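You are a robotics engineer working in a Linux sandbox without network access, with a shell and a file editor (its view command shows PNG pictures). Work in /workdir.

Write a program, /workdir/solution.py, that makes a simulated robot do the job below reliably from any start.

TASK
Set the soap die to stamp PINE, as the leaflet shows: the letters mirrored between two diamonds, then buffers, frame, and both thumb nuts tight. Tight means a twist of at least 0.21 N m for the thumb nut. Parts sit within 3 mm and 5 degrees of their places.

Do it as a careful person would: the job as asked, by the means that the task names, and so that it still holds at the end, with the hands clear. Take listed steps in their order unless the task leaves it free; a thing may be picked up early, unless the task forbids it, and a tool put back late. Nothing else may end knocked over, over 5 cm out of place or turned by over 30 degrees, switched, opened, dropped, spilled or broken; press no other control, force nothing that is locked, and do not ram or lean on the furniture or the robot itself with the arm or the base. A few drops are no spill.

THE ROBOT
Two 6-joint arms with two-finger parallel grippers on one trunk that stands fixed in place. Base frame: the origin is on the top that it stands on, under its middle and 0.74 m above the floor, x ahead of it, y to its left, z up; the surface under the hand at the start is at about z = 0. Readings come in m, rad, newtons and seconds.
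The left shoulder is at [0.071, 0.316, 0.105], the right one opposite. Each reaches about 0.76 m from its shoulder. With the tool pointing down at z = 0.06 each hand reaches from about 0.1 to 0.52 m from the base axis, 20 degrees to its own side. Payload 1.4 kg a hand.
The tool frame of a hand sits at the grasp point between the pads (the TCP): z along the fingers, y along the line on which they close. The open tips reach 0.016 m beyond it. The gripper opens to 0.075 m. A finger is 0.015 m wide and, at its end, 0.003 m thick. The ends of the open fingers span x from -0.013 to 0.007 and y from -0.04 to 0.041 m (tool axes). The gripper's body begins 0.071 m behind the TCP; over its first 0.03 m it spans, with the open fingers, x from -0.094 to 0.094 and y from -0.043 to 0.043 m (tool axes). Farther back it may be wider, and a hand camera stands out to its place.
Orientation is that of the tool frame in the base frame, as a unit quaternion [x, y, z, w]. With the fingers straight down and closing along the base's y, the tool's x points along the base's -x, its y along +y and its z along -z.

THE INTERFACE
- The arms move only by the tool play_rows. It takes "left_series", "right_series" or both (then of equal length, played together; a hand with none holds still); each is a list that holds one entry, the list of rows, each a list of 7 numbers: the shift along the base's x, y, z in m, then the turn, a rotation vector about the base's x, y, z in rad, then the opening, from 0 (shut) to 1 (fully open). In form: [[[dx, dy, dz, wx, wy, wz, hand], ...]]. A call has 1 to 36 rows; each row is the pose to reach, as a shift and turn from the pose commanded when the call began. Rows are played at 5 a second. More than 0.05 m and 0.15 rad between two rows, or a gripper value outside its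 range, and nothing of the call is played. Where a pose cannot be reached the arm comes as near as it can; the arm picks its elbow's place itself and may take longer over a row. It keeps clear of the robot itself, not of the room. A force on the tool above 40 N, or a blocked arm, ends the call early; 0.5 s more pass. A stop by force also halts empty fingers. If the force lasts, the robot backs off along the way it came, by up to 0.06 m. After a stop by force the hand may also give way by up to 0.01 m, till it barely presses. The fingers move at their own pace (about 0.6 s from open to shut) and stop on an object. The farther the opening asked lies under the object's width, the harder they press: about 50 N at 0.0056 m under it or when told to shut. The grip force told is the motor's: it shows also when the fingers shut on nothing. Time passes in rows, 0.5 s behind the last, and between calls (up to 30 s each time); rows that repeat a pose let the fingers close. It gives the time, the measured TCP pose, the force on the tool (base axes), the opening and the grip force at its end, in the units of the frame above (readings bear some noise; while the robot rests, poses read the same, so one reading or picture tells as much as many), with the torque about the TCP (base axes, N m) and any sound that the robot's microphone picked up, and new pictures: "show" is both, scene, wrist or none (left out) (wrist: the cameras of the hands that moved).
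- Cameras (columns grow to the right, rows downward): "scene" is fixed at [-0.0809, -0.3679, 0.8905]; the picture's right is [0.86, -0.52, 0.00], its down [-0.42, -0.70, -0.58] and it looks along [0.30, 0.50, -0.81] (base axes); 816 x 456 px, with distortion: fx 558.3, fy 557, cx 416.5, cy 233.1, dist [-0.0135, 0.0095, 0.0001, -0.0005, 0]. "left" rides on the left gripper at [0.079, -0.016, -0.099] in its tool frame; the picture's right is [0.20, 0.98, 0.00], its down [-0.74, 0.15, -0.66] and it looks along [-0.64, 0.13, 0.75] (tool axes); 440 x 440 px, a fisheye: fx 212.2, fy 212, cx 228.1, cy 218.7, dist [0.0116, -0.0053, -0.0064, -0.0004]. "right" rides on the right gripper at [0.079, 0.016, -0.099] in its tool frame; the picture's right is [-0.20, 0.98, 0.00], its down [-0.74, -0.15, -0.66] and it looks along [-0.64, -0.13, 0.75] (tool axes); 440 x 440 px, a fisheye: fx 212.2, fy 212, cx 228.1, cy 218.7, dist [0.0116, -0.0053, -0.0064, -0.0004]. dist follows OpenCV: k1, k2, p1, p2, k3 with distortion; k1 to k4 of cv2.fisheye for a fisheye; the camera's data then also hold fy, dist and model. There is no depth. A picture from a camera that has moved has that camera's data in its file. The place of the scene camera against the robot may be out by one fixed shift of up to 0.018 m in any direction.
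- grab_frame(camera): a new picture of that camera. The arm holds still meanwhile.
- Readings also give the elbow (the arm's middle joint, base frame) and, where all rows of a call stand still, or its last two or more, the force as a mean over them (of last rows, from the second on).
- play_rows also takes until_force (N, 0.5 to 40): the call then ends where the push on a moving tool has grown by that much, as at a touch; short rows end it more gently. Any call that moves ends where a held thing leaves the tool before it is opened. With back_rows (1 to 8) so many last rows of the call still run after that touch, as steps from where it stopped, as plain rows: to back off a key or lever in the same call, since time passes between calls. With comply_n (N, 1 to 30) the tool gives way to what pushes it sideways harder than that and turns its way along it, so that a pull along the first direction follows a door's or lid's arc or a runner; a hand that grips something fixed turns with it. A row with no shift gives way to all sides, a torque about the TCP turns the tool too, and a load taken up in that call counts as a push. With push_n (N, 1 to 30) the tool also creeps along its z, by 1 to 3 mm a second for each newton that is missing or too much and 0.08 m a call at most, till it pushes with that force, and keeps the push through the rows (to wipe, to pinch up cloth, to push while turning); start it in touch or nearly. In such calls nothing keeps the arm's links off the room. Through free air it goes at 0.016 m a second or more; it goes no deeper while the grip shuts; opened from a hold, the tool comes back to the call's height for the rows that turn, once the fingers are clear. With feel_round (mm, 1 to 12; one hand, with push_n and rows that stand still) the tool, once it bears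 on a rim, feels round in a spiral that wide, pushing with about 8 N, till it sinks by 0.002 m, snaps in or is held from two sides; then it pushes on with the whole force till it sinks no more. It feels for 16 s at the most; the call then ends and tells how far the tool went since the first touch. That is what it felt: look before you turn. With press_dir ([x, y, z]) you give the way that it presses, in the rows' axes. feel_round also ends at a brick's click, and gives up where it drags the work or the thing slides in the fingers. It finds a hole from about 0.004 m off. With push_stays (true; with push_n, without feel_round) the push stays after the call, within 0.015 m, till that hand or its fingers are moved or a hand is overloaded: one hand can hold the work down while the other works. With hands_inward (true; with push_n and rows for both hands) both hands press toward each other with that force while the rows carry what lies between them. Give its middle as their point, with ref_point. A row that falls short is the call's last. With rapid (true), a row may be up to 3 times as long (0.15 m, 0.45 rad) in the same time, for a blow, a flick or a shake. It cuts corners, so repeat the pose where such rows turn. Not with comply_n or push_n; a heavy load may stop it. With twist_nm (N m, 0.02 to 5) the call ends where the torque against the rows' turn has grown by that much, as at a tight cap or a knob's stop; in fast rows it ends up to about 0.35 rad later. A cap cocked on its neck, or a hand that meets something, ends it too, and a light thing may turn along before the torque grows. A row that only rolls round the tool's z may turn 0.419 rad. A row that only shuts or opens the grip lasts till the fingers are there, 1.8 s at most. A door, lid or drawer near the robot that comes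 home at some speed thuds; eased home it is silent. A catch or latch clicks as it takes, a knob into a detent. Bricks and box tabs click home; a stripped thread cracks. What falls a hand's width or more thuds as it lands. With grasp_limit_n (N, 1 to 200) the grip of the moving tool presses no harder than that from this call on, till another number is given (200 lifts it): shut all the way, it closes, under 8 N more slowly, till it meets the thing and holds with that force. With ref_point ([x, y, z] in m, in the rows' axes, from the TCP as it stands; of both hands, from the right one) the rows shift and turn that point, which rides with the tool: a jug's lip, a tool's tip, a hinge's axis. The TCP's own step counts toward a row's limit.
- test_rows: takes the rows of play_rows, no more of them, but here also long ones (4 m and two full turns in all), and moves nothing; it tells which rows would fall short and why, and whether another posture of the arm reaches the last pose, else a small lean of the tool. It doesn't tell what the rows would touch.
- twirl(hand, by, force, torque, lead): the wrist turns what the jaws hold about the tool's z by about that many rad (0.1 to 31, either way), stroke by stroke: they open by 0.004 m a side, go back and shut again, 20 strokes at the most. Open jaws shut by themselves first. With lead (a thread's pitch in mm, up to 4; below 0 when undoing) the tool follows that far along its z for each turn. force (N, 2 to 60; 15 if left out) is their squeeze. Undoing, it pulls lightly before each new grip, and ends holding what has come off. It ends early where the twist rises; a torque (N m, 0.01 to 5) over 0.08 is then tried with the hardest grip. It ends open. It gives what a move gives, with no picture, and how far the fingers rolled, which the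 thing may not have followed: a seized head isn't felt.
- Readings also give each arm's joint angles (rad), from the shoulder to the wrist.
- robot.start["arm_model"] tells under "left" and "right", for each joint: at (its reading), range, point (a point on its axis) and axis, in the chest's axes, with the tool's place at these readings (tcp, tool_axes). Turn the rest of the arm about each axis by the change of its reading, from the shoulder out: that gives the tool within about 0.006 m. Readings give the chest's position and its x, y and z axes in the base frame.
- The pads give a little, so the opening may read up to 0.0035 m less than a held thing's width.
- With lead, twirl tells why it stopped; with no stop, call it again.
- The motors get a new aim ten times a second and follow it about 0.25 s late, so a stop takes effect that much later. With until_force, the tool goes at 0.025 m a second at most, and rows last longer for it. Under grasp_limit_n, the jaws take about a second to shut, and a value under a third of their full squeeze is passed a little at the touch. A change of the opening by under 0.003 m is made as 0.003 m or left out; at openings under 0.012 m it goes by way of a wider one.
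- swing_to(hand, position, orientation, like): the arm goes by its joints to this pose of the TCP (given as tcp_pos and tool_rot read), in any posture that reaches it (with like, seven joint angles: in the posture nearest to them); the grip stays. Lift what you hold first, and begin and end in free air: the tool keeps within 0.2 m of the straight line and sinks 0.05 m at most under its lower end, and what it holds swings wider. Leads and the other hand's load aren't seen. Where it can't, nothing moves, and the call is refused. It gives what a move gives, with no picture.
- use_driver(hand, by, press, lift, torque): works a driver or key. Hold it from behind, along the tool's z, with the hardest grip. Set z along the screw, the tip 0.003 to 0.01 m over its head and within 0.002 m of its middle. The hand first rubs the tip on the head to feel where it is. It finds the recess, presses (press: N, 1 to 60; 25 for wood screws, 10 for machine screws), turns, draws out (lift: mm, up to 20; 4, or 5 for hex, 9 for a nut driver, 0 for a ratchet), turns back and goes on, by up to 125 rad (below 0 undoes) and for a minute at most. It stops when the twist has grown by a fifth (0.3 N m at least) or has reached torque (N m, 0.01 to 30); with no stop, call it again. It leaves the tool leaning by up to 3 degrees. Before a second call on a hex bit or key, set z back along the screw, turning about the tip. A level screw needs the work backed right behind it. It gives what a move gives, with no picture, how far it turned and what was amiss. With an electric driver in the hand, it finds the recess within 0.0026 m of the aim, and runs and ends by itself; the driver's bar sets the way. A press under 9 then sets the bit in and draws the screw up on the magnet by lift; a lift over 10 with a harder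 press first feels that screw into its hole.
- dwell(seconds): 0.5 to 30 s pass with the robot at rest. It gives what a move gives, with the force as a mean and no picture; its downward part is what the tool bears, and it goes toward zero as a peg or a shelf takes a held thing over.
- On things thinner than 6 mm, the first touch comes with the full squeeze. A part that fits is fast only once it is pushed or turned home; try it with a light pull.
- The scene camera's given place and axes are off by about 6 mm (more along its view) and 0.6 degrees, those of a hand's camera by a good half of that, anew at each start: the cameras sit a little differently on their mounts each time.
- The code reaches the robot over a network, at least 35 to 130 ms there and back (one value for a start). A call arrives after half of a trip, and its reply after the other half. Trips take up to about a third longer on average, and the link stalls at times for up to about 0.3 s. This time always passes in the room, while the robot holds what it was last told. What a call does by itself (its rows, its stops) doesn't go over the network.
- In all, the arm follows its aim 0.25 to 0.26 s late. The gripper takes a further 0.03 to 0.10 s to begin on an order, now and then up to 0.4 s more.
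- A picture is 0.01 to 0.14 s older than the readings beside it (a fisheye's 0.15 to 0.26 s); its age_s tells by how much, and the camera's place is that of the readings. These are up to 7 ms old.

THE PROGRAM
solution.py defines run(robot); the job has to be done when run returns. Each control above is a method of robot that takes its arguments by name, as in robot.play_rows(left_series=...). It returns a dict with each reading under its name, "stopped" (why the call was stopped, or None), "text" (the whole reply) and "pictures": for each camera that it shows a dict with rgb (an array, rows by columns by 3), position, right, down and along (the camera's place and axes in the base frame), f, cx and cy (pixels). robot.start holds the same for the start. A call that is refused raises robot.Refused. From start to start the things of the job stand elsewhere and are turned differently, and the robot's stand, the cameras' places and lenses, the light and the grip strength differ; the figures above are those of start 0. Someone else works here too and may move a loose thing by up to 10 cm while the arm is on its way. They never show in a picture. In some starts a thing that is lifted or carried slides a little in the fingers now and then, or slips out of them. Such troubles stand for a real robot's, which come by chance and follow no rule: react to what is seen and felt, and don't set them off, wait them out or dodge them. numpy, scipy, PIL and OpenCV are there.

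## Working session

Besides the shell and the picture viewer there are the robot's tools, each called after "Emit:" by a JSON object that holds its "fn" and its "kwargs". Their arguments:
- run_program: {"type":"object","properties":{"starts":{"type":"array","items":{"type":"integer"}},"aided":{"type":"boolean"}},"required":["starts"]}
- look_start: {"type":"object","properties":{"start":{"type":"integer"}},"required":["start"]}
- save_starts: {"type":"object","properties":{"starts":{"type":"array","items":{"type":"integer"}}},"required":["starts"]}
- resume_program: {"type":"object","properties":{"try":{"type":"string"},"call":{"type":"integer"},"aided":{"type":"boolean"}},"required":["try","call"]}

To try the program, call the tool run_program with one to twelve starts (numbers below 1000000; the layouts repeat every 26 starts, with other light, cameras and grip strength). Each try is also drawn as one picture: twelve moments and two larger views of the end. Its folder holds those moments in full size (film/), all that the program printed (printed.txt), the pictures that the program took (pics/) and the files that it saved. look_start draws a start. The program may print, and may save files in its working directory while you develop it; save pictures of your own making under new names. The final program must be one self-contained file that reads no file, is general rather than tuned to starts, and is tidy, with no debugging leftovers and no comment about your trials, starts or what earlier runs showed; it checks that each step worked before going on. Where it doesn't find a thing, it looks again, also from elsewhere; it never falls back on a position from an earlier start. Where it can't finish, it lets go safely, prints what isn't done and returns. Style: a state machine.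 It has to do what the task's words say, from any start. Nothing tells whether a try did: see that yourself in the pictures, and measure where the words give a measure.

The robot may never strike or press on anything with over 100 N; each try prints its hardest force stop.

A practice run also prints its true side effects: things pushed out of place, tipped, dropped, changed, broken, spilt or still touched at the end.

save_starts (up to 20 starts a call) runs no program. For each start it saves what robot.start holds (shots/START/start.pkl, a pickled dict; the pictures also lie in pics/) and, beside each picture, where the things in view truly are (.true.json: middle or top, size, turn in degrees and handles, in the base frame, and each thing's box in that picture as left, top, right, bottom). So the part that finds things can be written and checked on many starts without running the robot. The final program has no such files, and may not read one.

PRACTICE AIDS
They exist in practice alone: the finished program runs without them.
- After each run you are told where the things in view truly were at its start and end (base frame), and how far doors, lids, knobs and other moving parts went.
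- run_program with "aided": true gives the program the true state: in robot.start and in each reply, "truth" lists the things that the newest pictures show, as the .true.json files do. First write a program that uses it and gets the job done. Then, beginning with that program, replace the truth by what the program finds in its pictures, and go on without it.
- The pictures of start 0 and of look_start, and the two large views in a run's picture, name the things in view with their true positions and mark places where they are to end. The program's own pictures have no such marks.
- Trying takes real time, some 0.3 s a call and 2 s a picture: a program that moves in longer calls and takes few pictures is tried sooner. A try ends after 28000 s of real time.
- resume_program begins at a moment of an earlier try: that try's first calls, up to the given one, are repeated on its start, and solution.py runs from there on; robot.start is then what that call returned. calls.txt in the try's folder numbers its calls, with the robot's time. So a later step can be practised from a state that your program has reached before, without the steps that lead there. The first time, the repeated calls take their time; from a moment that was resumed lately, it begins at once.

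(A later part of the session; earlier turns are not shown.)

```bash
cd /workdir && cat src/70_motion.py src/80_scene.py src/85_hands.py
```

```text
# ---------------------------------------------------------------- moving

MOST_ROWS = 36
ROW_SHIFT, ROW_TURN = 0.035, 0.115
TRAVEL_HEIGHT = 0.068
HAND_HULL = np.array([(0, 0.04, 0.016), (0, -0.04, 0.016), (0.11, 0, -0.1)]
                     + [(x, y, -0.071) for x in (-0.094, 0.094) for y in (-0.043, 0.043)])


class Setback(Exception):
    """A step did not work out, and has to be taken up again."""


class Stopped(Setback):
    """A move was ended by the robot before its last row."""


def short_rows(arm, rows):
    """The rows, with more put in between where a step is longer than the robot takes."""
    rows = np.vstack([arm.command, rows])
    tools = arm.chain(rows)[0]
    steps = step_to(tools[:-1], tools[1:])
    parts = np.maximum(np.linalg.norm(steps[:, :3], axis=1) / 0.047, np.linalg.norm(steps[:, 3:], axis=1) / 0.144)
    return np.vstack([np.linspace(a, b, int(n) + 2)[1:] for a, b, n in zip(rows, rows[1:], parts)])


def as_series(arm, rows):
    """Rows of joint commands as the robot takes them: shifts, turns that run on past half a turn, and the grip."""
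    steps = step_to(arm.chain(arm.command)[0], arm.chain(rows)[0])
    for before, turn in zip(steps[:, 3:], steps[1:, 3:]):
        if np.linalg.norm(turn - before) > np.pi:
            turn -= 2 * np.pi * unit(turn)
    return [np.c_[steps, np.full(len(rows), arm.grip / FULL_OPENING)].tolist()]


class Rig:
    """Moves the arms along paths of joint angles, making up for their friction, and takes pictures."""

    def __init__(self, robot):
        self.robot, self.reply = robot, robot.start
        self.arms = [Arm(robot.start, side) for side in SIDES]
        self.take(robot.start)

    def take(self, reply):
        self.reply = reply
        for arm in self.arms:
            arm.read(reply)
        return reply

    def play(self, tracks, **options):
        """Plays rows of joint commands, {arm: rows}."""
        tracks = {arm: short_rows(arm, rows) for arm, rows in tracks.items()}
        length = max(len(rows) for rows in tracks.values())
        for first in range(0, length, MOST_ROWS):
            numbers = np.arange(first, min(first + MOST_ROWS, length))
            batch = {arm: rows[np.minimum(numbers, len(rows) - 1)] for arm, rows in tracks.items()}
            series = {f'{arm.side}_series': as_series(arm, rows) for arm, rows in batch.items()}
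            self.take(self.robot.play_rows(show='none', **series, **options))
            for arm, rows in batch.items():
                arm.command = rows[-1]
            trouble = self.reply['stopped'] or next((key for key in self.reply if 'out of reach' in key), None)
            if trouble:
                for arm in tracks:
                    self.anchor(arm)
                raise Stopped(trouble)

    def anchor(self, arm):
        """Commands the pose at which the arm stands, so that the command is known again."""
        arm.command = np.clip(arm.q, arm.limits[0] + 0.3 * DEG, arm.limits[1] - 0.3 * DEG)
        T = arm.chain(arm.command)[0]
        self.take(self.robot.swing_to(hand=arm.side, position=T[:3, 3].tolist(), like=np.insert(arm.q, 2, 0).tolist(),
                                      orientation=Rotation.from_matrix(T[:3, :3]).as_quat().tolist()))

    def allows(self, arm, path):
        """Whether the robot finds that a path keeps clear of itself."""
        rows = path[np.unique(np.linspace(0, len(path) - 1, MOST_ROWS).round().astype(int))]
        reply = self.robot.test_rows(**{f'{arm.side}_series': as_series(arm, rows)})
        return not any('fall short' in key for key in reply)

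    def rows(self, arm, path, row_shift):
        """Commands that draw the arm along the path: each joint is led by its friction's lag."""
        path = np.vstack([arm.q, path])
        fine = np.vstack([np.linspace(a, b, 9)[:-1] for a, b in zip(path, path[1:])] + [path[-1]])
        tools = arm.chain(fine)[0]
        steps = step_to(tools[:-1], tools[1:])
        effort = np.r_[0, np.cumsum(np.maximum(np.linalg.norm(steps[:, :3], axis=1) / row_shift,
                                               np.linalg.norm(steps[:, 3:], axis=1) / ROW_TURN) + 1e-9)]
        marks = np.linspace(0, effort[-1], int(effort[-1]) + 2)[1:]
        anchor, way, rows = arm.q, np.zeros(6), []
        for q in np.stack([np.interp(marks, effort, joint) for joint in fine.T], 1):
            moving = np.abs(q - anchor) > 0.12 * DEG
            way, anchor = np.where(moving, np.sign(q - anchor), way), np.where(moving, q, anchor)
            rows.append(q + way * FRICTION_LAG)
        return [(arm.command + arm.q) / 2] + rows + 2 * rows[-1:] + [path[-1]]

    def follow(self, paths, row_shift=ROW_SHIFT, **options):
        """Moves each arm in {arm: path} along its path of joint angles."""
        self.play({arm: self.rows(arm, path, row_shift) for arm, path in paths.items()}, **options)

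    def straight(self, arm, goal, speed=0.008, **options):
        """Moves the tool in a straight line to a nearby pose, by speed metres a row."""
        start = arm.tool
        step = step_to(start, goal)
        count = int(max(np.linalg.norm(step[:3]) / 0.01, np.linalg.norm(step[3:]) / 0.1)) + 1
        path, _ = arm.solve(moved(start, np.linspace(0, 1, count + 1)[1:, None] * step))
        self.follow({arm: path}, speed, **options)

    def settle(self, arm, goal, tolerance=0.7 * MM, tries=3):
        """Nudges the tool till it stands at the goal."""
        for _ in range(tries):
            miss = step_to(arm.tool, goal)
            if np.linalg.norm(miss * [1, 1, 0.5, 0.02, 0.02, 0.03]) < tolerance:
                break
            self.straight(arm, goal)

    def set_grip(self, arm, width, **options):
        arm.grip = float(np.clip(width, 0, FULL_OPENING))
        self.play({arm: [arm.command] * 4}, **options)

    def lift(self, arm, hull=HAND_HULL):
        self.follow({arm: climb(arm, arm.q, hull)}, 0.012)

    def park(self, arms):
        paths = {arm: route(arm, park_posture(arm)) for arm in arms if np.abs(arm.q - park_posture(arm)).max() > 8 * DEG}
        if paths:
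            self.follow(paths)

    def make_room(self, arm):
        self.park([other for other in self.arms if other is not arm])

    def go(self, arm, q, hull=HAND_HULL):
        """Takes an arm to a posture, once the other one is out of the way."""
        self.make_room(arm)
        self.follow({arm: route(arm, q, hull)})

    def look(self, arm):
        return View(arm, self.robot.grab_frame(camera=arm.side)['pictures'][arm.side])


def lowest(arm, q, hull):
    return apply(arm.tool_at(q), hull)[:, 2].min()


def raised(arm, q, hull, height):
    """The posture q with the shoulder tipped back till the hull's lowest point is at the height."""
    q = q.copy()
    for _ in range(60):
        if lowest(arm, q, hull) >= height:
            break
        q[1] -= 0.6 * DEG
    return q


def climb(arm, q, hull, height=TRAVEL_HEIGHT):
    """A path from q up to the travel height: straight up as far as the arm can go, then tipping back."""
    rise = height - lowest(arm, q, hull)
    if rise <= 0:
        return [q]
    lifts = np.linspace(0, rise, int(rise / 0.008) + 2)[1:]
    path, reached = arm.solve(np.array([shifted(arm.tool_at(q), lift * Z) for lift in lifts]))
    path = [q] + list(path[:np.argmin(np.r_[reached, False])])
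    return path + [raised(arm, path[-1], hull, height - 0.5 * MM)]


def route(arm, q, hull=HAND_HULL, start=None, swing_radius=0.22):
    """A path of joint angles that goes up, across and down to the posture q. For a wide swing the hand is
    first drawn in to the swing radius, which keeps it clear of tall things farther out."""
    up, down = climb(arm, arm.q if start is None else start, hull), climb(arm, q, hull)
    corners = [up[-1], down[-1]]
    radii = [arm.radius(arm.tool_at(corner)[:3, 3]) for corner in corners]
    if abs(corners[0][0] - corners[1][0]) > 20 * DEG and max(radii) > swing_radius + 0.03:
        inner = arm.solve(polar_pose(arm, 0, swing_radius, 0.1))[0]
        corners[1:1] = [np.r_[corner[0], inner[1:5], corner[5]] for corner, radius in zip(corners, radii)
                        if radius > swing_radius + 0.03]
    across = [raised(arm, between, hull, TRAVEL_HEIGHT - 2 * MM) for a, b in zip(corners, corners[1:])
              for between in np.linspace(a, b, int(np.abs(b - a).max() / 0.15) + 2)]
    return np.array(up + across + down[::-1])


def polar_pose(arm, azimuth, radius, height, tilt=0.0, roll=0.0):
    """The tool at a bearing and distance from the arm's foot, leaning outward by tilt."""
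    turn = flat(*arm.foot[:2], 0, azimuth)
    return turn @ moved(hand_down((radius, 0, height), roll), (0, 0, 0, 0, -tilt, 0))


def park_posture(arm):
    return arm.solve(polar_pose(arm, np.sign(arm.foot[1]) * 30 * DEG, 0.21, 0.12))[0]


def posture(arm, tool):
    q, reached = arm.solve(tool)
    if not reached:
        raise Setback('the pose is out of reach')
    return q


def viewpoint(arm, place, height, roll=0.0):
    """The posture, with the tool as upright as it can be, from which the hand's camera looks at a place."""
    azimuth, radius = arm.azimuth(place), max(arm.radius(place), 0.17)
    for tilt in np.arange(0, 44, 4) * DEG:
        back = (height - 0.02) * np.tan(tilt)
        q, reached = arm.solve(polar_pose(arm, azimuth, radius - back, height, tilt, roll))
        if reached:
            return q
    return viewpoint(arm, place - 0.04 * unit((place - arm.foot) * [1, 1, 0]), height, roll)


# ---------------------------------------------------------------- knowing the scene

LANDMARKS = ((DIE, find_die, DIE_TOP), (FRAME, find_frame, 0.017), (TRAY, find_tray, 0.006))
PEG_PLACES = (-0.084, -0.028, 0.028, 0.084)
LEAFLET_GAP = 0.05


class Scene:
    """What is known of the things on the table, and the overviews it is known from."""

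    def __init__(self, rig):
        self.rig = rig
        self.calibration = Calibration(rig.arms)
        self.views = [View(arm, rig.reply['pictures'][arm.side]) for arm in rig.arms]
        self.marks = {}
        self.board = None
        self.loose, self.seated, self.phantoms, self.clutter = [], [], [], []

    @property
    def die(self):
        return self.marks[DIE]

    @property
    def studs(self):
        return [Body(STUD, self.die.T @ flat(x, 0, DIE_TOP + STUD.half[2])) for x in (-STUD_X, STUD_X)]

    def nearest_arm(self, place):
        return min(self.rig.arms, key=lambda arm: arm.radius(place))

    def obstacles(self, without=None):
        bodies = [self.die] + self.studs + self.loose + self.seated
        if TRAY in self.marks:
            bodies.append(self.marks[TRAY])
        if self.board:
            bodies += [self.board] + [Body(PEG, self.board.T @ flat(x, 0, 0.004)) for x in PEG_PLACES]
        return [body for body in bodies if body is not without]

    def home(self, shape):
        """Where parts of a shape are kept, if that is known."""
        stand = self.board if shape.round else self.marks.get(FRAME if shape is FRAME else TRAY)
        return stand.place if stand else None

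    def before_leaflet(self, place):
        """The place, drawn forward if it lies behind the die, where the leaflet stands."""
        x, y, z = apply(inv(self.die.T), place)
        return apply(self.die.T, (x, min(y, LEAFLET_GAP + max(0, abs(x) - 0.3)), z))

    def overview(self, arm):
        self.views.append(self.rig.look(arm))
        return self.views[-1]

    def learn_cameras(self):
        for arm in self.rig.arms:
            views = [view for view in self.views if view.arm is arm]
            arm.white = table_white(views)
            self.calibration.tips[arm] = views[0], find_finger_tips(views)
        self.calibrate()
        for view in self.views:
            view.forget_pixels()

    def calibrate(self, rounds=3):
        self.calibration.solve(rounds)
        for view in self.views:
            view.update()

    def find_landmarks(self, views):
        """Looks for the die, the frame and the tray, and learns the arms' errors from them."""
        for shape, find, height in LANDMARKS:
            sightings = [(view, found) for view in views for found in [find(view)] if found and found.good(0.6, 100)]
            sightings.sort(key=lambda sighting: -sighting[1].support ** 3 * sighting[1].count)
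            seen = [inv(view.camera) @ found.T for view, found in sightings]
            for (view, _), in_camera in zip(sightings, seen):
                T = view.camera @ in_camera
                mark = self.marks.setdefault(shape, Body(shape, upright(T, height)))
                quarters = np.round(wrap(heading(mark.T) - heading(T)) / (np.pi / 2))
                found = fit(shape, T @ flat(yaw=quarters * np.pi / 2), [view], LOOSE, reaches=(5, 3, 2))
                if found.good(0.6, 90) and np.linalg.norm(found.T[:3, 3] - mark.place) < 0.05:
                    self.calibration.add(view, mark, found)
                    self.calibrate(2)

    def sight_landmarks(self, view):
        """Learns the arm's errors from the landmarks in a view, and tells which those are."""
        seen = []
        for shape, mark in self.marks.items():
            if np.linalg.norm(view.eye - mark.place) < 0.45:
                found = fit(shape, mark.T, [view], LOOSE, (), (10, 6, 3, 2, 2))
                if found.good(0.62, 90):
                    self.calibration.add(view, mark, found)
                    seen.append(mark)
        self.calibrate(1)
        return seen

    def die_in(self, view, blockers=()):
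        """The die's pose as this view has it, which is the one to aim at from here."""
        found = fit(DIE, self.die.T, [view], spread((4, 4, 0.15), (0.08, 0.08, 1.5)),
                    self.studs + self.seated + list(blockers), (5, 3, 2, 2))
        return found.T if found.good(0.5, 40) else self.die.T

    def note(self, body):
        """Keeps a sighting of a loose part, in place of what was thought to lie there."""
        known = self.seated + ([] if body.sure else self.phantoms)
        if any(other.shape is body.shape and np.linalg.norm(body.place - other.place) < 0.012 for other in known):
            return
        same = [other for other in self.loose if np.linalg.norm((body.place - other.place)[:2]) < 0.018
                or (other.shape is body.shape is FRAME)]
        if body.sure or not same:
            self.loose = [other for other in self.loose if other not in same] + [body]

    def forget(self, body):
        self.loose = [other for other in self.loose if other is not body]

    def weed(self, view):
        """Forgets the loose parts that a view should show and does not."""
        for body in self.loose:
            if body.sure and np.linalg.norm(body.place - view.eye) < 0.3:
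                found = fit(body.shape, body.T, [view], spread((3, 3, 1), 2), self.obstacles(without=body), (5, 3, 2))
                if found.count > 50 and found.support < 0.33:
                    self.forget(body)

    def scan(self, view, shapes):
        """Notes the loose parts of these shapes that a view shows."""
        if any(shape in BLOCKS.values() for shape in shapes):
            for body in find_blocks(view, view.ground(view.centre + (0, -25), 0.03), 0.16):
                if np.linalg.norm(body.place - view.eye) < 0.33:
                    self.note(self.stood_in_tray(body, view))
        if FRAME in shapes:
            found = find_frame(view)
            if found and found.good(0.6, 100):
                self.note(Body(FRAME, set_down(FRAME, found, [view], ()).T))
        for shape in {BUFFER, NUT} & set(shapes):
            others = [body for body in self.obstacles() if body.shape in BLOCKS.values()]
            for place in round_places(view, shape):
                if np.linalg.norm(place - view.eye) < 0.5 and all(body.distance(place) > 0.006 for body in others):
                    found = fit_round(shape, place, [view])
                    if found.good(0.55, 40) and -0.002 < found.T[2, 3] < 0.07 and has_colour(view, shape, found.T):
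                        self.note(Body(shape, found.T, sure=False))

    def stood_in_tray(self, block, view):
        """A block that is seen standing within the tray is on the tray's floor, which settles its pose."""
        tray = self.marks.get(TRAY)
        if tray and tray.distance(block.place * [1, 1, 0] + tray.place * Z) < 0:
            found = fit_level(block.shape, block.T, TRAY_FLOOR + BLOCK_HALF[2], [view])
            if found.good(0.55, 60):
                return Body(block.shape, found.T)
        return block

    def find_stands(self, views):
        """Looks for the tray and the peg board, which may have been moved."""
        tray = best_fit(found for found in map(find_tray, views) if found and found.good(0.6, 100))
        if tray:
            self.marks[TRAY] = Body(TRAY, upright(tray.T, TRAY.half[2]))
        board = best_fit(found for found in map(find_board, views) if found and found.good(0.6, 100)
                         and all(body.distance(found.T[:3, 3]) > 0.02 for body in self.marks.values()))
        if board:
            self.board = Body(BOARD, upright(board.T, BOARD.half[2]))

    def free_places(self, shape, without=None):
        """Upright poses on the table at which a part and the fingers round it are clear of everything."""
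        corner, cell = np.array([0.0, -0.6]), 0.01
        cells = np.dstack([corner + cell * np.moveaxis(np.indices((56, 121)), 0, -1), np.zeros((56, 121))])
        free = np.any([shows_table(view, cells) & view.sees(cells) for view in self.views], 0)
        free &= apply(inv(self.die.T), cells)[..., 1] < LEAFLET_GAP + 0.04
        free &= np.min([np.linalg.norm(cells, axis=-1)] + [arm.radius(cells) for arm in self.rig.arms], 0) > 0.12
        for body in self.obstacles(without) + self.clutter:
            free &= body.distance(cells + body.place * Z) > 0.004
        room = cell * cv2.distanceTransform(np.pad(free, 1).astype(np.uint8), cv2.DIST_L2, 5)[1:-1, 1:-1]
        spots = cells[::2, ::2][room[::2, ::2] > 0.046] + shape.half * Z
        places = pose(np.tile(rot(TURNS[:, None] * Z), (len(spots), 1, 1)), np.repeat(spots, len(TURNS), 0))
        along = np.linspace(-1, 1, 7)[:, None] * (shape.half[0] - shape.half[1]).clip(0)
        index = np.round((places[:, None, :2, 3] + along * places[:, None, :2, 0] - corner) / cell).astype(int)
        index = index.clip(0, np.array(room.shape) - 1)
        return places[room[index[..., 0], index[..., 1]].min(1) > 0.042]


# ---------------------------------------------------------------- a part in the hand, and a hand on a nut

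GRIP_FORCE = {BUFFER: 15}
HARDEST_GRIP = 200
SLIDES = ((0, 0, 0), (0, 4, 0), (4, 0, 0), (-4, 0, 0), (0, 2, 10), (0, 2, -10))
ROLLS = np.arange(-105, 106, 15) * DEG
TURNING_HEIGHT, TURNING_OPENING = 0.0615, 0.046


class Carried:
    """A part between the fingers of an arm; T is its pose in the tool's axes."""

    def __init__(self, arm, shape, width, T):
        self.arm, self.shape, self.width = arm, shape, width
        self.gripped = self.T = T

    @property
    def present(self):
        return abs(self.arm.opening - self.width) < 0.005

    @property
    def body(self):
        return Body(self.shape, self.arm.tool @ self.T)

    @property
    def hull(self):
        corners = np.array(list(itertools.product((-1, 1), repeat=3))) * self.shape.half
        return np.vstack([HAND_HULL, apply(self.T, corners)])

    def sight(self, view, blockers):
        """Finds in a view how the part sits in the hand, also where it has slid between the fingers."""
        if not self.present:
            raise Setback('the part has slipped out')
        axes, guess = view.tool[:3, :3], view.tool @ self.gripped
        found = fit(self.shape, guess, [view], spread((0.8, 0.4, 0.5), (0.6, 1.2, 0.6), axes), blockers, (4, 2, 2))
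        slid = max((fit(self.shape, guess, [view], spread((5, 0.4, 5), (0.6, 10, 0.6), axes), blockers, (7, 4, 2, 2),
                        moved(guess, np.r_[axes @ (x * MM, 0, z * MM), axes[:, 1] * turn * DEG]))
                    for x, z, turn in SLIDES), key=lambda other: other.support)
        self.fits = found, slid
        best = slid if slid.support > found.support + 0.08 and slid.count > 0.6 * found.count else found
        before, after = (view.project(apply(T, self.shape.edges[:, :3])) for T in (guess, best.T))
        self.shift = np.linalg.norm(after - before, axis=1).mean()
        if self.shift > 2:
            found, self.gripped = best, inv(view.tool) @ best.T
        self.T = inv(view.tool) @ found.T

    def hangs_lower(self, depth):
        """Takes in a felt height: the part lies that much lower, on the line along which the camera sees it."""
        ray = self.T[:3, 3] - self.arm.mount()[:3, 3]
        self.gripped = self.T = shifted(self.T, ray * depth / -(self.arm.tool[2, :3] @ ray))


class Turner:
    """A hand over a stud that rolls about it, as far as the arm lets it; a greater roll tightens the nut."""

    def __init__(self, rig, arm, stud, tool):
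        self.rig, self.arm = rig, arm
        self.stud = flat(*stud[:2])
        self.roll = wrap(arm.azimuth(stud) - heading(tool) - np.pi)
        self.base = flat(yaw=self.roll) @ inv(self.stud) @ tool
        path, reached = arm.solve(self.tools(ROLLS))
        free = [ok and rig.allows(arm, route(arm, q)) for q, ok in zip(path, reached)]
        runs = [list(run) for ok, run in itertools.groupby(range(len(ROLLS)), free.__getitem__) if ok]
        self.first, self.last = ROLLS[max(runs, key=len, default=[0])][[0, -1]]

    def tools(self, rolls, press=0.0):
        return shifted(self.stud @ pose(rot(-np.multiply.outer(rolls, Z))) @ self.base, -press * Z)

    def roll_to(self, roll, press=0.0, **options):
        path, _ = self.arm.solve(self.tools(np.linspace(self.roll, roll, 21)[1:], press))
        try:
            self.rig.follow({self.arm: path}, **options)
        finally:
            self.roll = wrap(self.arm.azimuth(self.stud[:3, 3]) - heading(self.arm.tool) - np.pi)

    def nudge(self, angle):
        """Rolls on a little, and tells the twist that the wrist then reads."""
        self.roll += angle
        self.rig.play({self.arm: [self.arm.solve(self.tools(self.roll))[0]] * 2})
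        return self.rig.reply[f'{self.arm.side}_wrist_torque'][2]

    def open(self):
        self.rig.set_grip(self.arm, TURNING_OPENING)

    def shut(self):
        self.rig.set_grip(self.arm, 0, grasp_limit_n=HARDEST_GRIP)
        if abs(self.arm.opening - 2 * NUT.half[0]) > 0.004:
            raise Setback('the nut is not between the fingers')
```

```bash
cd /workdir && cat src/75_grasps.py exp/common.py exp/dev.py mk.sh build.py rp.py
```

```text
# ---------------------------------------------------------------- planning grasps

TIP = 0.016
TURNS = np.arange(24) * 15 * DEG
PICK_SPARE, RELEASE_SPARE = 0.02, 0.008
SEAT_WEIGHT, RELAY_COST, COST_MARGIN = 2, 3, 6
# Points of the hand, and how far each has to stay from the axis of the arm's foot.
FOOT_GUARDS = (((0.087, 0.019, -0.109), 0.077), ((-0.034, 0, -0.055), 0.135))


@dataclass(eq=False)
class Holds:
    """Ways to hold a shape: the tool's pose in the shape's axes, the width between the pads, and a cost."""
    T: np.ndarray
    width: np.ndarray
    cost: np.ndarray


def turned(*vectors):
    """Poses that are turned by these rotation vectors, given in degrees."""
    return pose(rot(np.array(vectors) * DEG))


def make_holds(half, anchors, ways, leans, depths):
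    """The tips reach beyond an anchor by a depth; the tool leans about the line on which the fingers close."""
    holds = list(itertools.product(anchors, turned(*ways), leans, depths))
    T = np.array([shifted(way, anchor * X) @ pose(rot(Y * lean * DEG)) @ hand_down((TIP - depth) * Z, 0)
                  for anchor, way, lean, depth in holds])
    cost = np.array([(anchor / 0.03) ** 2 + (depths[0] - depth) / 0.006 for anchor, _, _, depth in holds])
    return Holds(T, np.round(2 * np.abs(T[:, :3, 1]) @ half, 4), cost + 1 - np.abs(T[:, 1, 1]))


ALL_LEANS = np.arange(-180, 180, 7.5)
HOLDS = {BUFFER: make_holds(BUFFER.half, [0], [0 * Z, 90 * X], ALL_LEANS, (0.004, 0.001)),
         NUT: make_holds(NUT.half, [0], [0 * Z], ALL_LEANS, (0.0025, -0.0005)),
         FRAME: make_holds(FRAME.half, (0, 0.02, -0.02, 0.04, -0.04, 0.055, -0.055), [0 * Z, 180 * Z],
                           np.arange(-37.5, 38, 7.5), (0.007, 0.002, -0.001)),
         **dict.fromkeys(BLOCKS.values(), make_holds(BLOCK_HALF, [0], np.outer((0, 90, 180, 270), Z), ALL_LEANS, [0.002]))}
UPRIGHT = turned(0 * Z)
ON_ITS_SIDE = {BUFFER: turned(90 * Y), **dict.fromkeys(BLOCKS.values(), turned(90 * X, -90 * X, 90 * Y, -90 * Y))}
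TIPS = turned(0 * Z, 25 * X, -25 * X, 25 * Y, -25 * Y)


def symmetries(shape):
    """The turns that make no difference to a part."""
    turns = pose(rot(TURNS[:None if shape.round else 1, None] * Z))
    return np.vstack([turns, turns @ turned(180 * X)]) if shape is BUFFER else turns


def resting(shape, T):
    """The poses, moved up or down till the part touches the table."""
    up = np.abs(T[..., 2, :3])
    reach = shape.half[0] * np.hypot(up[..., 0], up[..., 1]) if shape.round else up[..., :2] @ shape.half[:2]
    return shifted(T, (reach + shape.half[2] * up[..., 2] - T[..., 2, 3])[..., None] * Z)


def hand_points(opening):
    """Points on the fingers and on the gripper's body."""
    sections = np.array(FINGER_SECTIONS[::-1]).T
    fingers = []
    for z in (TIP, 0.008, 0, -0.012, -0.03, -0.056):
        x0, x1, thick = (np.interp(z, sections[0], values) for values in sections[1:])
        fingers += [(x, side * (opening / 2 + y), z) for x in (x0 - 2 * MM, (x0 + x1) / 2, x1)
                    for side in (-1, 1) for y in (0, thick)]
    return np.array(fingers + [(x, y, -0.071) for x in (-0.094, -0.045, 0, 0.045, 0.094) for y in (-0.043, 0, 0.043)])


def clearance(tools, opening, obstacles):
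    """The least distances from the hand, at each tool pose, to the obstacles' sides and to the table."""
    points = hand_points(opening) @ np.swapaxes(tools[:, :3, :3], 1, 2) + tools[:, None, :3, 3]
    room = np.full(len(tools), 0.02)
    for body in obstacles:
        near = body.distance(tools[:, :3, 3]) < 0.15
        if near.any():
            room[near] = np.minimum(room[near], body.distance(points[near]).min(1))
    return room, points[..., 2].min(1)


def foot_room(arm, tools):
    """How much nearer to the arm's own foot the hand could come, from each tool pose."""
    mirror = np.array([1, np.sign(arm.given_mount[1, 3]), 1])
    return np.min([arm.radius(tools[:, :3, :3] @ (mirror * point) + tools[:, :3, 3]) - least
                   for point, least in FOOT_GUARDS], 0)


def tool_costs(arm, tools, opening, obstacles):
    """How awkward each tool pose is for the arm: infinite where it is out of reach or in the way of things."""
    cost = np.full(len(tools), np.inf)
    tilt, inward = np.arccos(np.clip(-tools[:, 2, 2], -1, 1)), foot_room(arm, tools)
    wrist = arm.radius(tools[:, :3, 3] - 0.2 * tools[:, :3, 2])
    live = np.nonzero((tilt < 46 * DEG) & (inward > -0.015) & (wrist < 0.56))[0]
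    if len(live):
        room, height = clearance(tools[live], opening, obstacles)
        keep = (room > 0.7 * MM) & (height > 0.7 * MM)
        live, room = live[keep], room[keep]
    if len(live):
        q, reached = arm.solve(tools[live])
        live, room, q = live[reached], room[reached], q[reached]
    if len(live):
        awkward = ((tilt[live] / (20 * DEG)) ** 2 + (q[:, 5] / (95 * DEG)) ** 4 + np.maximum(0, 1 - room / 0.005)
                   + np.maximum(0, 1.5 - inward[live] / 0.008) ** 2)
        cost[live] = np.where(arm.solve(shifted(tools[live], 0.02 * Z))[1], awkward, np.inf)
    return cost


def hold_costs(arm, places, holds, obstacles, spare, wanted=True):
    """The cost of each wanted hold (rows) at each pose of the part (columns), with the fingers open by spare."""
    cost = np.full((len(holds.T), len(places)), np.inf)
    for width in np.unique(holds.width):
        rows = (holds.width == width) & wanted
        tools = (places[None] @ holds.T[rows, None]).reshape(-1, 4, 4)
        costs = tool_costs(arm, tools, min(width + spare, FULL_OPENING), obstacles)
        for barred in arm.barred:
            costs[np.linalg.norm((tools - barred)[:, :3] * [0.05, 0.05, 0.05, 1], axis=(1, 2)) < 0.02] = np.inf
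        cost[rows] = costs.reshape(-1, len(places))
    return cost + holds.cost[:, None] / 2


@dataclass(eq=False)
class Move:
    """One arm takes a part from a pose to a goal: to its seat, or to a place from which it is better taken.
    There it is let go, and comes to lie at the pose rest."""
    cost: float
    arm: Arm
    start: np.ndarray
    hold: np.ndarray
    width: float
    goal: np.ndarray
    rest: np.ndarray = None

    @property
    def final(self):
        return self.rest is None


@dataclass(eq=False)
class Stage:
    """Goals for a part, how it rests at each, and the cost from there to the end for each arm and hold."""
    goals: np.ndarray
    rests: np.ndarray
    costs: dict


def promising(costs, margin):
    """For each arm in {arm: costs}, which holds come within a margin of the best of all."""
    least = min(cost.min() for cost in costs.values())
    return {arm: cost.min(1) < min(least + margin, np.inf) for arm, cost in costs.items()}


def lays(shape, places, attitudes, tips):
    """Poses in which to let a part go on the table, level or tipped a little, and how it then rests."""
    rests = resting(shape, (places[:, None] @ attitudes).reshape(-1, 4, 4))
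    goals = resting(shape, (places[:, None, None] @ tips @ attitudes[:, None]).reshape(-1, 4, 4))
    return goals, rests


class Planner:
    """Finds the next move that brings a part to its seat most easily, by way of the table where need be."""

    def __init__(self, scene, body, seat):
        self.scene, self.body, self.shape, self.arms = scene, body, body.shape, scene.rig.arms
        self.holds, self.obstacles = HOLDS[self.shape], scene.obstacles(without=body)
        self.starts, self.seats = (T @ symmetries(self.shape) for T in (body.T, seat))
        self.tips = TIPS if lean(body.T) > 20 * DEG else UPRIGHT
        self.picks = {arm: self.costs(arm, self.starts, PICK_SPARE) + 1.5 * arm.mishaps for arm in self.arms}

    def costs(self, arm, places, spare, wanted=True):
        return hold_costs(arm, places, self.holds, self.obstacles, spare, wanted)

    def cheapest(self, stage):
        moves = []
        for arm, costs in stage.costs.items():
            total = self.picks[arm].min(1)[:, None] + costs
            hold, goal = np.unravel_index(np.argmin(total), total.shape)
            moves.append(Move(total.min(), arm, self.starts[np.argmin(self.picks[arm][hold])], self.holds.T[hold],
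                              self.holds.width[hold], stage.goals[goal], None if stage.rests is None else stage.rests[goal]))
        return min(moves, key=lambda move: move.cost)

    def relay(self, after, places, attitudes, wanted):
        """The stage before another one, at which the part is set on the table with one of the wanted holds."""
        goals, rests = lays(self.shape, places, attitudes, self.tips)
        onward = promising(after.costs, COST_MARGIN)
        later = np.min([self.costs(arm, rests, PICK_SPARE, onward[arm]) + after.costs[arm].min(1)[:, None]
                        for arm in self.arms], (0, 1))
        if self.shape.round and attitudes is UPRIGHT:
            later = np.repeat(later.reshape(-1, len(TURNS)).min(1), len(TURNS))
        later = (later[:, None] + RELAY_COST + 2 * (lean(self.tips) > 0)).ravel()
        keep = later < later.min() + COST_MARGIN
        keep[np.argmin(later)] = True
        return Stage(goals[keep], np.repeat(rests, len(self.tips), 0)[keep],
                     {arm: self.costs(arm, goals[keep], RELEASE_SPARE, wanted[arm]) + later[keep] for arm in self.arms})

    def move(self):
        straight = self.holds.T[:, 2, 2] < -0.999 if self.shape is NUT else True
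        seat = Stage(self.seats, None, {arm: SEAT_WEIGHT * self.costs(arm, self.seats, RELEASE_SPARE, straight)
                                        for arm in self.arms})
        best = self.cheapest(seat)
        if best.cost < RELAY_COST + min(cost.min() for cost in seat.costs.values()):
            return best
        places = handy_places(self.scene, self.scene.free_places(self.shape, self.body))
        takes = promising(self.picks, 3 * COST_MARGIN)
        if len(places):
            best = min(best, self.cheapest(self.relay(seat, places, UPRIGHT, takes)), key=lambda move: move.cost)
        if len(places) and np.isinf(best.cost) and self.shape in ON_ITS_SIDE:
            self.tips = TIPS
            upright_stage = self.relay(seat, places, UPRIGHT, dict.fromkeys(self.arms, True))
            best = self.cheapest(self.relay(upright_stage, places, ON_ITS_SIDE[self.shape], takes))
        return best if np.isfinite(best.cost) else None


def plan_put_down(scene, carried):
    """The easiest move that puts a held part on the table, or None."""
    arm, shape = carried.arm, carried.shape
    places = handy_places(scene, scene.free_places(shape))
    hold = Holds(inv(carried.T)[None], np.array([carried.width]), np.zeros(1))
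    for attitudes, tips in ((UPRIGHT, UPRIGHT), (UPRIGHT, TIPS), (ON_ITS_SIDE.get(shape, UPRIGHT), TIPS)) * bool(len(places)):
        goals, rests = lays(shape, places, attitudes, tips)
        costs = hold_costs(arm, goals, hold, scene.obstacles(), RELEASE_SPARE)[0]
        best = np.argmin(costs)
        if np.isfinite(costs[best]):
            return Move(costs[best], arm, carried.body.T, hold.T[0], carried.width, goals[best], rests[best // len(tips)])


def handy_places(scene, places):
    """Of the free places, those at the few spots that are handiest for one arm or for both."""
    spots, chosen = np.unique(places[:, :3, 3], axis=0), []
    left, right = (np.maximum(np.abs(arm.radius(spots) - 0.28) - 0.05, 0) for arm in scene.rig.arms)
    for trouble, count in ((left + right, 4), (left, 7), (right, 10)):
        for spot in spots[np.argsort(trouble + 0.1 * np.linalg.norm(spots - scene.die.place, axis=1))]:
            if len(chosen) < count and all(np.linalg.norm(spot - other) > 0.03 for other in chosen):
                chosen.append(spot)
    return places[(places[:, None, :3, 3] == np.reshape(chosen, (-1, 3))).all(-1).any(-1)]


class Search:
    """Guesses at how far a seat lies from where it was seen; each miss rules out those that would have fitted."""

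    def __init__(self, shape, axes):
        reach = 0 if shape.round else STUD_X if shape is FRAME else shape.half[0]
        self.ends = np.outer((-1, 1), reach * axes[:, 0])
        scatter = np.random.default_rng(0).standard_t(4, (1500, 6))
        self.guesses = scatter * [0.8 * MM, 0.8 * MM, 0, 0, 0, 0.25 * DEG if shape is FRAME else 0]
        self.guesses[0] = 0
        self.weights = np.ones(len(self.guesses))

    def fits(self, tried):
        """For each guess (columns), how likely a part at each tried offset (rows) is to go in."""
        off = tried[:, None] - self.guesses
        worst = np.max([np.linalg.norm((off[..., :3] + np.cross(off[..., 3:] * Z, end))[..., :2], axis=-1)
                        for end in self.ends], 0)
        return 1 / (1 + (worst / (1.1 * MM)) ** 4)

    def best(self):
        return self.guesses[np.argmax(self.fits(self.guesses[:300]) @ self.weights)]

    def missed(self, tried):
        self.weights *= 1 - 0.85 * self.fits(tried[None])[0]
import pickle, traceback, builtins, time
np.set_printoptions(linewidth=220, suppress=True, precision=1)
_LOG=[]
def log(*a): _LOG.append(' '.join(str(x) for x in a))
def S(step): return (np.asarray(step)*[1e3,1e3,1e3,1/DEG,1/DEG,1/DEG]).round(1)
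class Rec:
    """wraps the robot, logs every call"""
    def __init__(s, robot):
        s.robot=robot; s.Refused=robot.Refused; s.start=robot.start; s.log=[('start',{},s.pack(robot.start),None)]; s.rig=None; s.tag=None; s.truth=None; s.pics=0
    def pack(s,r):
        r={k:v for k,v in r.items() if k!='text'}; r['pictures']={k:{**p,'rgb':cv2.imencode('.png',p['rgb'])[1]} for k,p in (r.get('pictures') or {}).items() if k!='scene'}; return r
    def __getattr__(s,name):
        def f(**k):
            r=getattr(s.robot,name)(**k); s.truth=r.get('truth') or s.truth; s.pics+=name=='grab_frame'
            s.log.append((name,{a:b for a,b in k.items() if 'series' not in a},s.pack(r),{'tag':s.tag,**({a.side:a.command.copy() for a in s.rig.arms} if s.rig else {})})); return r
        return f
    def save(s): pickle.dump(s.log,open('log.pkl','wb')); open('log.txt','w').write('\n'.join(_LOG)+'\n')
def truth_of(rec,key,near=None):
    T=[t for t in rec.truth or [] if key in t['name']]
    if near is not None and T: T=[min(T,key=lambda t:np.linalg.norm(np.array(t['centre'])-near))]
    return [((np.array(t['centre'])*1e3).astype(int).tolist(),t['yaw'],t['tilt']) for t in T]
def key_of(shape): return {'frame':'die frame','buffer':'buffer','thumb nut':'nut','diamond':'diamond'}.get(shape.name,'letter '+shape.name.lower())
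RESUME=None; SNAP=('choose',)
SHAPES={s.name:s for s in [DIE,TRAY,BOARD,PEG,STUD,FRAME,BUFFER,NUT,*BLOCKS.values()]}
class Pk(pickle.Pickler):
    def persistent_id(s,o):
        if isinstance(o,Shape): return ('shape',o.name)
        if isinstance(o,Rec): return ('rec',0)
        if isinstance(o,type) and globals().get(o.__name__) is o and o.__module__==Rec.__module__: return ('class',o.__name__)
def thaw(path,rec,scope):
    class U(pickle.Unpickler):
        def persistent_load(s,k): return SHAPES[k[1]] if k[0]=='shape' else rec if k[0]=='rec' else scope[k[1]]
    return U(open(path,'rb')).load()
def freeze(job,name,n):
    for v in job.scene.views: v.forget_pixels()
    Pk(open(f'state_{n}.pkl','wb')).dump((job,name,n))
def drive(cls,robot):
    rec=Rec(robot); t0=time.time(); rec.base=0
    if RESUME: job,name,rec.base=thaw(RESUME,rec,globals()); state=getattr(job,name)
    else: job=cls(rec); state=job.survey
    rec.rig=job.rig; job.rec=rec; rec.log[0][1]['base']=rec.base
    try:
        while state:
            rec.tag=state.__name__; nxt=job.advance(state) if hasattr(job,'advance') else state(); job.after(state.__name__,nxt and nxt.__name__); state=nxt
            if state and state.__name__ in SNAP: freeze(job,state.__name__,rec.n)
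    except Exception:
        log(traceback.format_exc()[-900:]); builtins.print('CRASH')
    finally:
        log('real %.0f s, cpu %.0f s'%(time.time()-t0,time.process_time()),'pics',rec.pics); rec.save()
Rec.n=property(lambda s:len(s.log)-1+s.base)
def F(f): return f"{f.support:.2f}/{f.count}"
def V(v): return str((np.asarray(v)*1e3).round().astype(int).tolist()).replace(' ','')
def S(step): return ' '.join('%.1f'%x for x in np.asarray(step)*[1e3,1e3,1e3,1/DEG,1/DEG,1/DEG])
def print(*a): log('  !!',*a); builtins.print(*a)
def rel_truth(s,c):
    t=truth_of(s.rec,key_of(c.shape),c.body.place)
    return 'tz %.0f tilt %s'%(t[0][0][2]-c.body.place[2]*1e3,t[0][2]) if t else ''
class Dev(Job):
    def after(s,name,nxt=None):
        m=s.move; x=''
        if nxt in('recover','report') and name not in('finish',): name+=' FAILED'; x=(F(s.last)+' off '+S(s.off)) if hasattr(s,'off') else ''
        if name in('choose','locate','carry','run_down','insert','press_home','accept','survey','learn_arms'): return
        if name=='feel_height': x='%.1f'%(s.felt*1e3)+' drift '+S(s.drift)
        if name=='examine': x=f"{V(s.last.T[:3,3])} lean {lean(s.last.T)/DEG:.0f} {F(s.last)} {truth_of(s.rec,key_of(s.step.shape),s.last.T[:3,3])}"
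        if name=='search': x=[V(b.place) for b in s.candidates()]
        if name=='plan': x=f"{m.arm.side} {'final' if m.final else 'RELAY'} cost {m.cost:.1f} lean {np.arctan2(-m.hold[0,2],-m.hold[2,2])/DEG:.0f} x {m.hold[0,3]*1e3:.0f} {V(m.start[:3,3])}->{V(m.goal[:3,3])} j6 {m.arm.solve(m.start@m.hold)[0][5]/DEG:.0f} {m.arm.solve(m.goal@m.hold)[0][5]/DEG:.0f}"
        if name=='reach': x=f"{S(step_to(s.part.T@m.hold,m.arm.tool))} {F(s.last)} moved {S(step_to(m.start,s.part.T))}"
        if name=='grasp': x=f"held {S(step_to(inv(m.hold),s.carried.T))} {F(s.last)} open {m.arm.opening} F {s.rig.reply[m.arm.side+'_grasp_force']}"
        if name=='aim': x=f"miss {S(step_to(s.target,m.arm.tool))}"
        if name=='lay_down': x=f"taken {s.taken:.2f} {truth_of(s.rec,key_of(s.step.shape),s.clue[:3,3])}"
        if name in('check','check_nut'): x=f"{F(s.last)} off {S(s.off)} {truth_of(s.rec,key_of(s.step.shape),s.step.seat(s.scene.die.T)[:3,3])}"
        if name=='reach_nut': x=f"{s.turner.arm.side} {s.turner.first/DEG:.0f}..{s.turner.last/DEG:.0f} r {s.turner.arm.radius(s.step.body.place):.3f}"
        if name=='tighten': x=f"turns {s.turns:.1f} idle {s.idle:.2f} {np.round(s.twists,2).tolist()}"
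        if name=='take_stock': x=' '.join(b.shape.name[:3]+V(b.place) for b in [s.scene.die]+s.scene.loose)
        log(s.rec.n,'%.0fs'%s.rig.reply['time_s'],s.step.name[:9],name,x)
    def note_dab(s,off): log('   dab',S(off),'rim',round(s.step.rim*1e3),'Fz',s.rig.reply[s.move.arm.side+'_ft_force'][2])
    def sight_carried(s):
        v=Job.sight_carried(s); c=s.carried; a,b=c.fits; ref=inv(s.move.hold)
        log('     held',s.rec.n,S(step_to(ref,c.T)),F(a),'| slid',S(step_to(ref,inv(v.tool)@b.T)),F(b),'px %.1f'%c.shift,'ADOPTED' if c.shift>2 else '',rel_truth(s,c))
        return v
class Exp(Dev): pass
def run(robot): drive(Exp,robot)
#!/bin/bash
cd /workdir; cat exp/common.py "$@" > tmp/dev.py; python3 build.py tmp/dev.py; python3 -m py_compile solution.py
"""python3 build.py [devfile]: src/*.py -> lib.py; solution.py = lib (+ devfile)"""
import glob,sys
s=''.join(open(f).read() for f in sorted(glob.glob('/workdir/src/*.py')))
open('/workdir/lib.py','w').write(s)
if len(sys.argv)>1:
    open('/workdir/solution.py','w').write(s+('' if sys.argv[1]=='final' else '\n\n'+open(sys.argv[1]).read()))
"""Run(name): replay of a dev run. .view(call), .truth(call,key,near), .job(call); draw(view,bodies)"""
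import pickle,glob,re,cv2,numpy as np,lib
from lib import *
np.set_printoptions(linewidth=200,suppress=True,precision=1)
SH={s.name:s for s in [DIE,TRAY,BOARD,PEG,STUD,FRAME,BUFFER,NUT,*BLOCKS.values()]}
def S(step): return ' '.join('%.1f'%x for x in np.asarray(step)*[1e3,1e3,1e3,1/DEG,1/DEG,1/DEG])
def F(f): return f"{f.support:.2f}/{f.count}"
class U(pickle.Unpickler):
    def persistent_load(s,k): return SH[k[1]] if k[0]=='shape' else None if k[0]=='rec' else getattr(lib,k[1],lib.Job)
class Run:
    def __init__(s,name):
        s.dir=glob.glob('/workdir/runs/'+name)[0]; s.L=pickle.load(open(s.dir+'/log.pkl','rb')); s.base=s.L[0][1].get('base',0)
        s.snaps=sorted(int(re.findall(r'state_(\d+)',f)[0]) for f in glob.glob(s.dir+'/state_*.pkl')); s.j=s.job(0); s.arms={a.side:a for a in s.j.rig.arms}
    def job(s,call):
        n=max([k for k in s.snaps if k<=call] or s.snaps[:1]); return U(open(f'{s.dir}/state_{n}.pkl','rb')).load()[0]
    def pics(s,tags=None): return [i+s.base for i,e in enumerate(s.L) if e[0]=='grab_frame' and (not tags or e[3]['tag'] in tags)]
    def tag(s,call): return s.L[call-s.base][3]['tag']
    def view(s,call):
        i=call-s.base
        while s.L[i][0]!='grab_frame': i-=1
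        e=s.L[i]; side=e[1]['camera']; arm=s.arms[side]; k=i
        while side+'_joint angles' not in s.L[k][2]: k-=1
        arm.read(s.L[k][2]); arm.command=e[3][side]; p=dict(e[2]['pictures'][side]); p['rgb']=cv2.imdecode(p['rgb'],1)
        v=View(arm,p); v.call=i+s.base; v.T=e[2].get('truth') or []; return v
def truth(v,key,near):
    T=[t for t in v.T if key in t['name']]
    return min(T,key=lambda t:np.linalg.norm(np.array(t['centre'])-near)) if T else None
def key_of(shape): return {'frame':'die frame','buffer':'buffer','thumb nut':'nut','diamond':'diamond'}.get(shape.name,'letter '+shape.name.lower())
def draw(v,bodies=(),at=None,half=45,k=6,text='',blockers=(),gain=1):
    c=np.round(v.project(at if at is not None else bodies[0].place)).astype(int); im=cv2.copyMakeBorder(v.raw[...,::-1],half,half,half,half,0)
    c=c.clip(0,439); im=cv2.resize(np.clip(im[c[1]:c[1]+2*half,c[0]:c[0]+2*half]*float(gain),0,255).astype(np.uint8),None,fx=k,fy=k,interpolation=cv2.INTER_CUBIC)
    for b,col in zip(bodies,[(0,255,0),(255,0,255),(255,255,0)]*9):
        m=match_edges(v,b.shape.edges,b.T,2,blockers)
        if m is not None:
            for p in (v.project(apply(b.T,m[0]))-c+half+.5)*k: cv2.circle(im,(int(p[0]),int(p[1])),1,col,-1)
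    cv2.putText(im,f'{v.call} {text}',(4,14),0,.5,(255,255,255),1); return im
def show(ims,cols):
    ims=list(ims)+[0*ims[0]]*(-len(ims)%cols); cv2.imwrite('/workdir/tmp/s.png',np.vstack([np.hstack(ims[i:i+cols]) for i in range(0,len(ims),cols)]))
```

```bash
cd /workdir && ./mk.sh exp/dev.py && tail -3 solution.py
```

```text
        return v
class Exp(Dev): pass
def run(robot): drive(Exp,robot)
```

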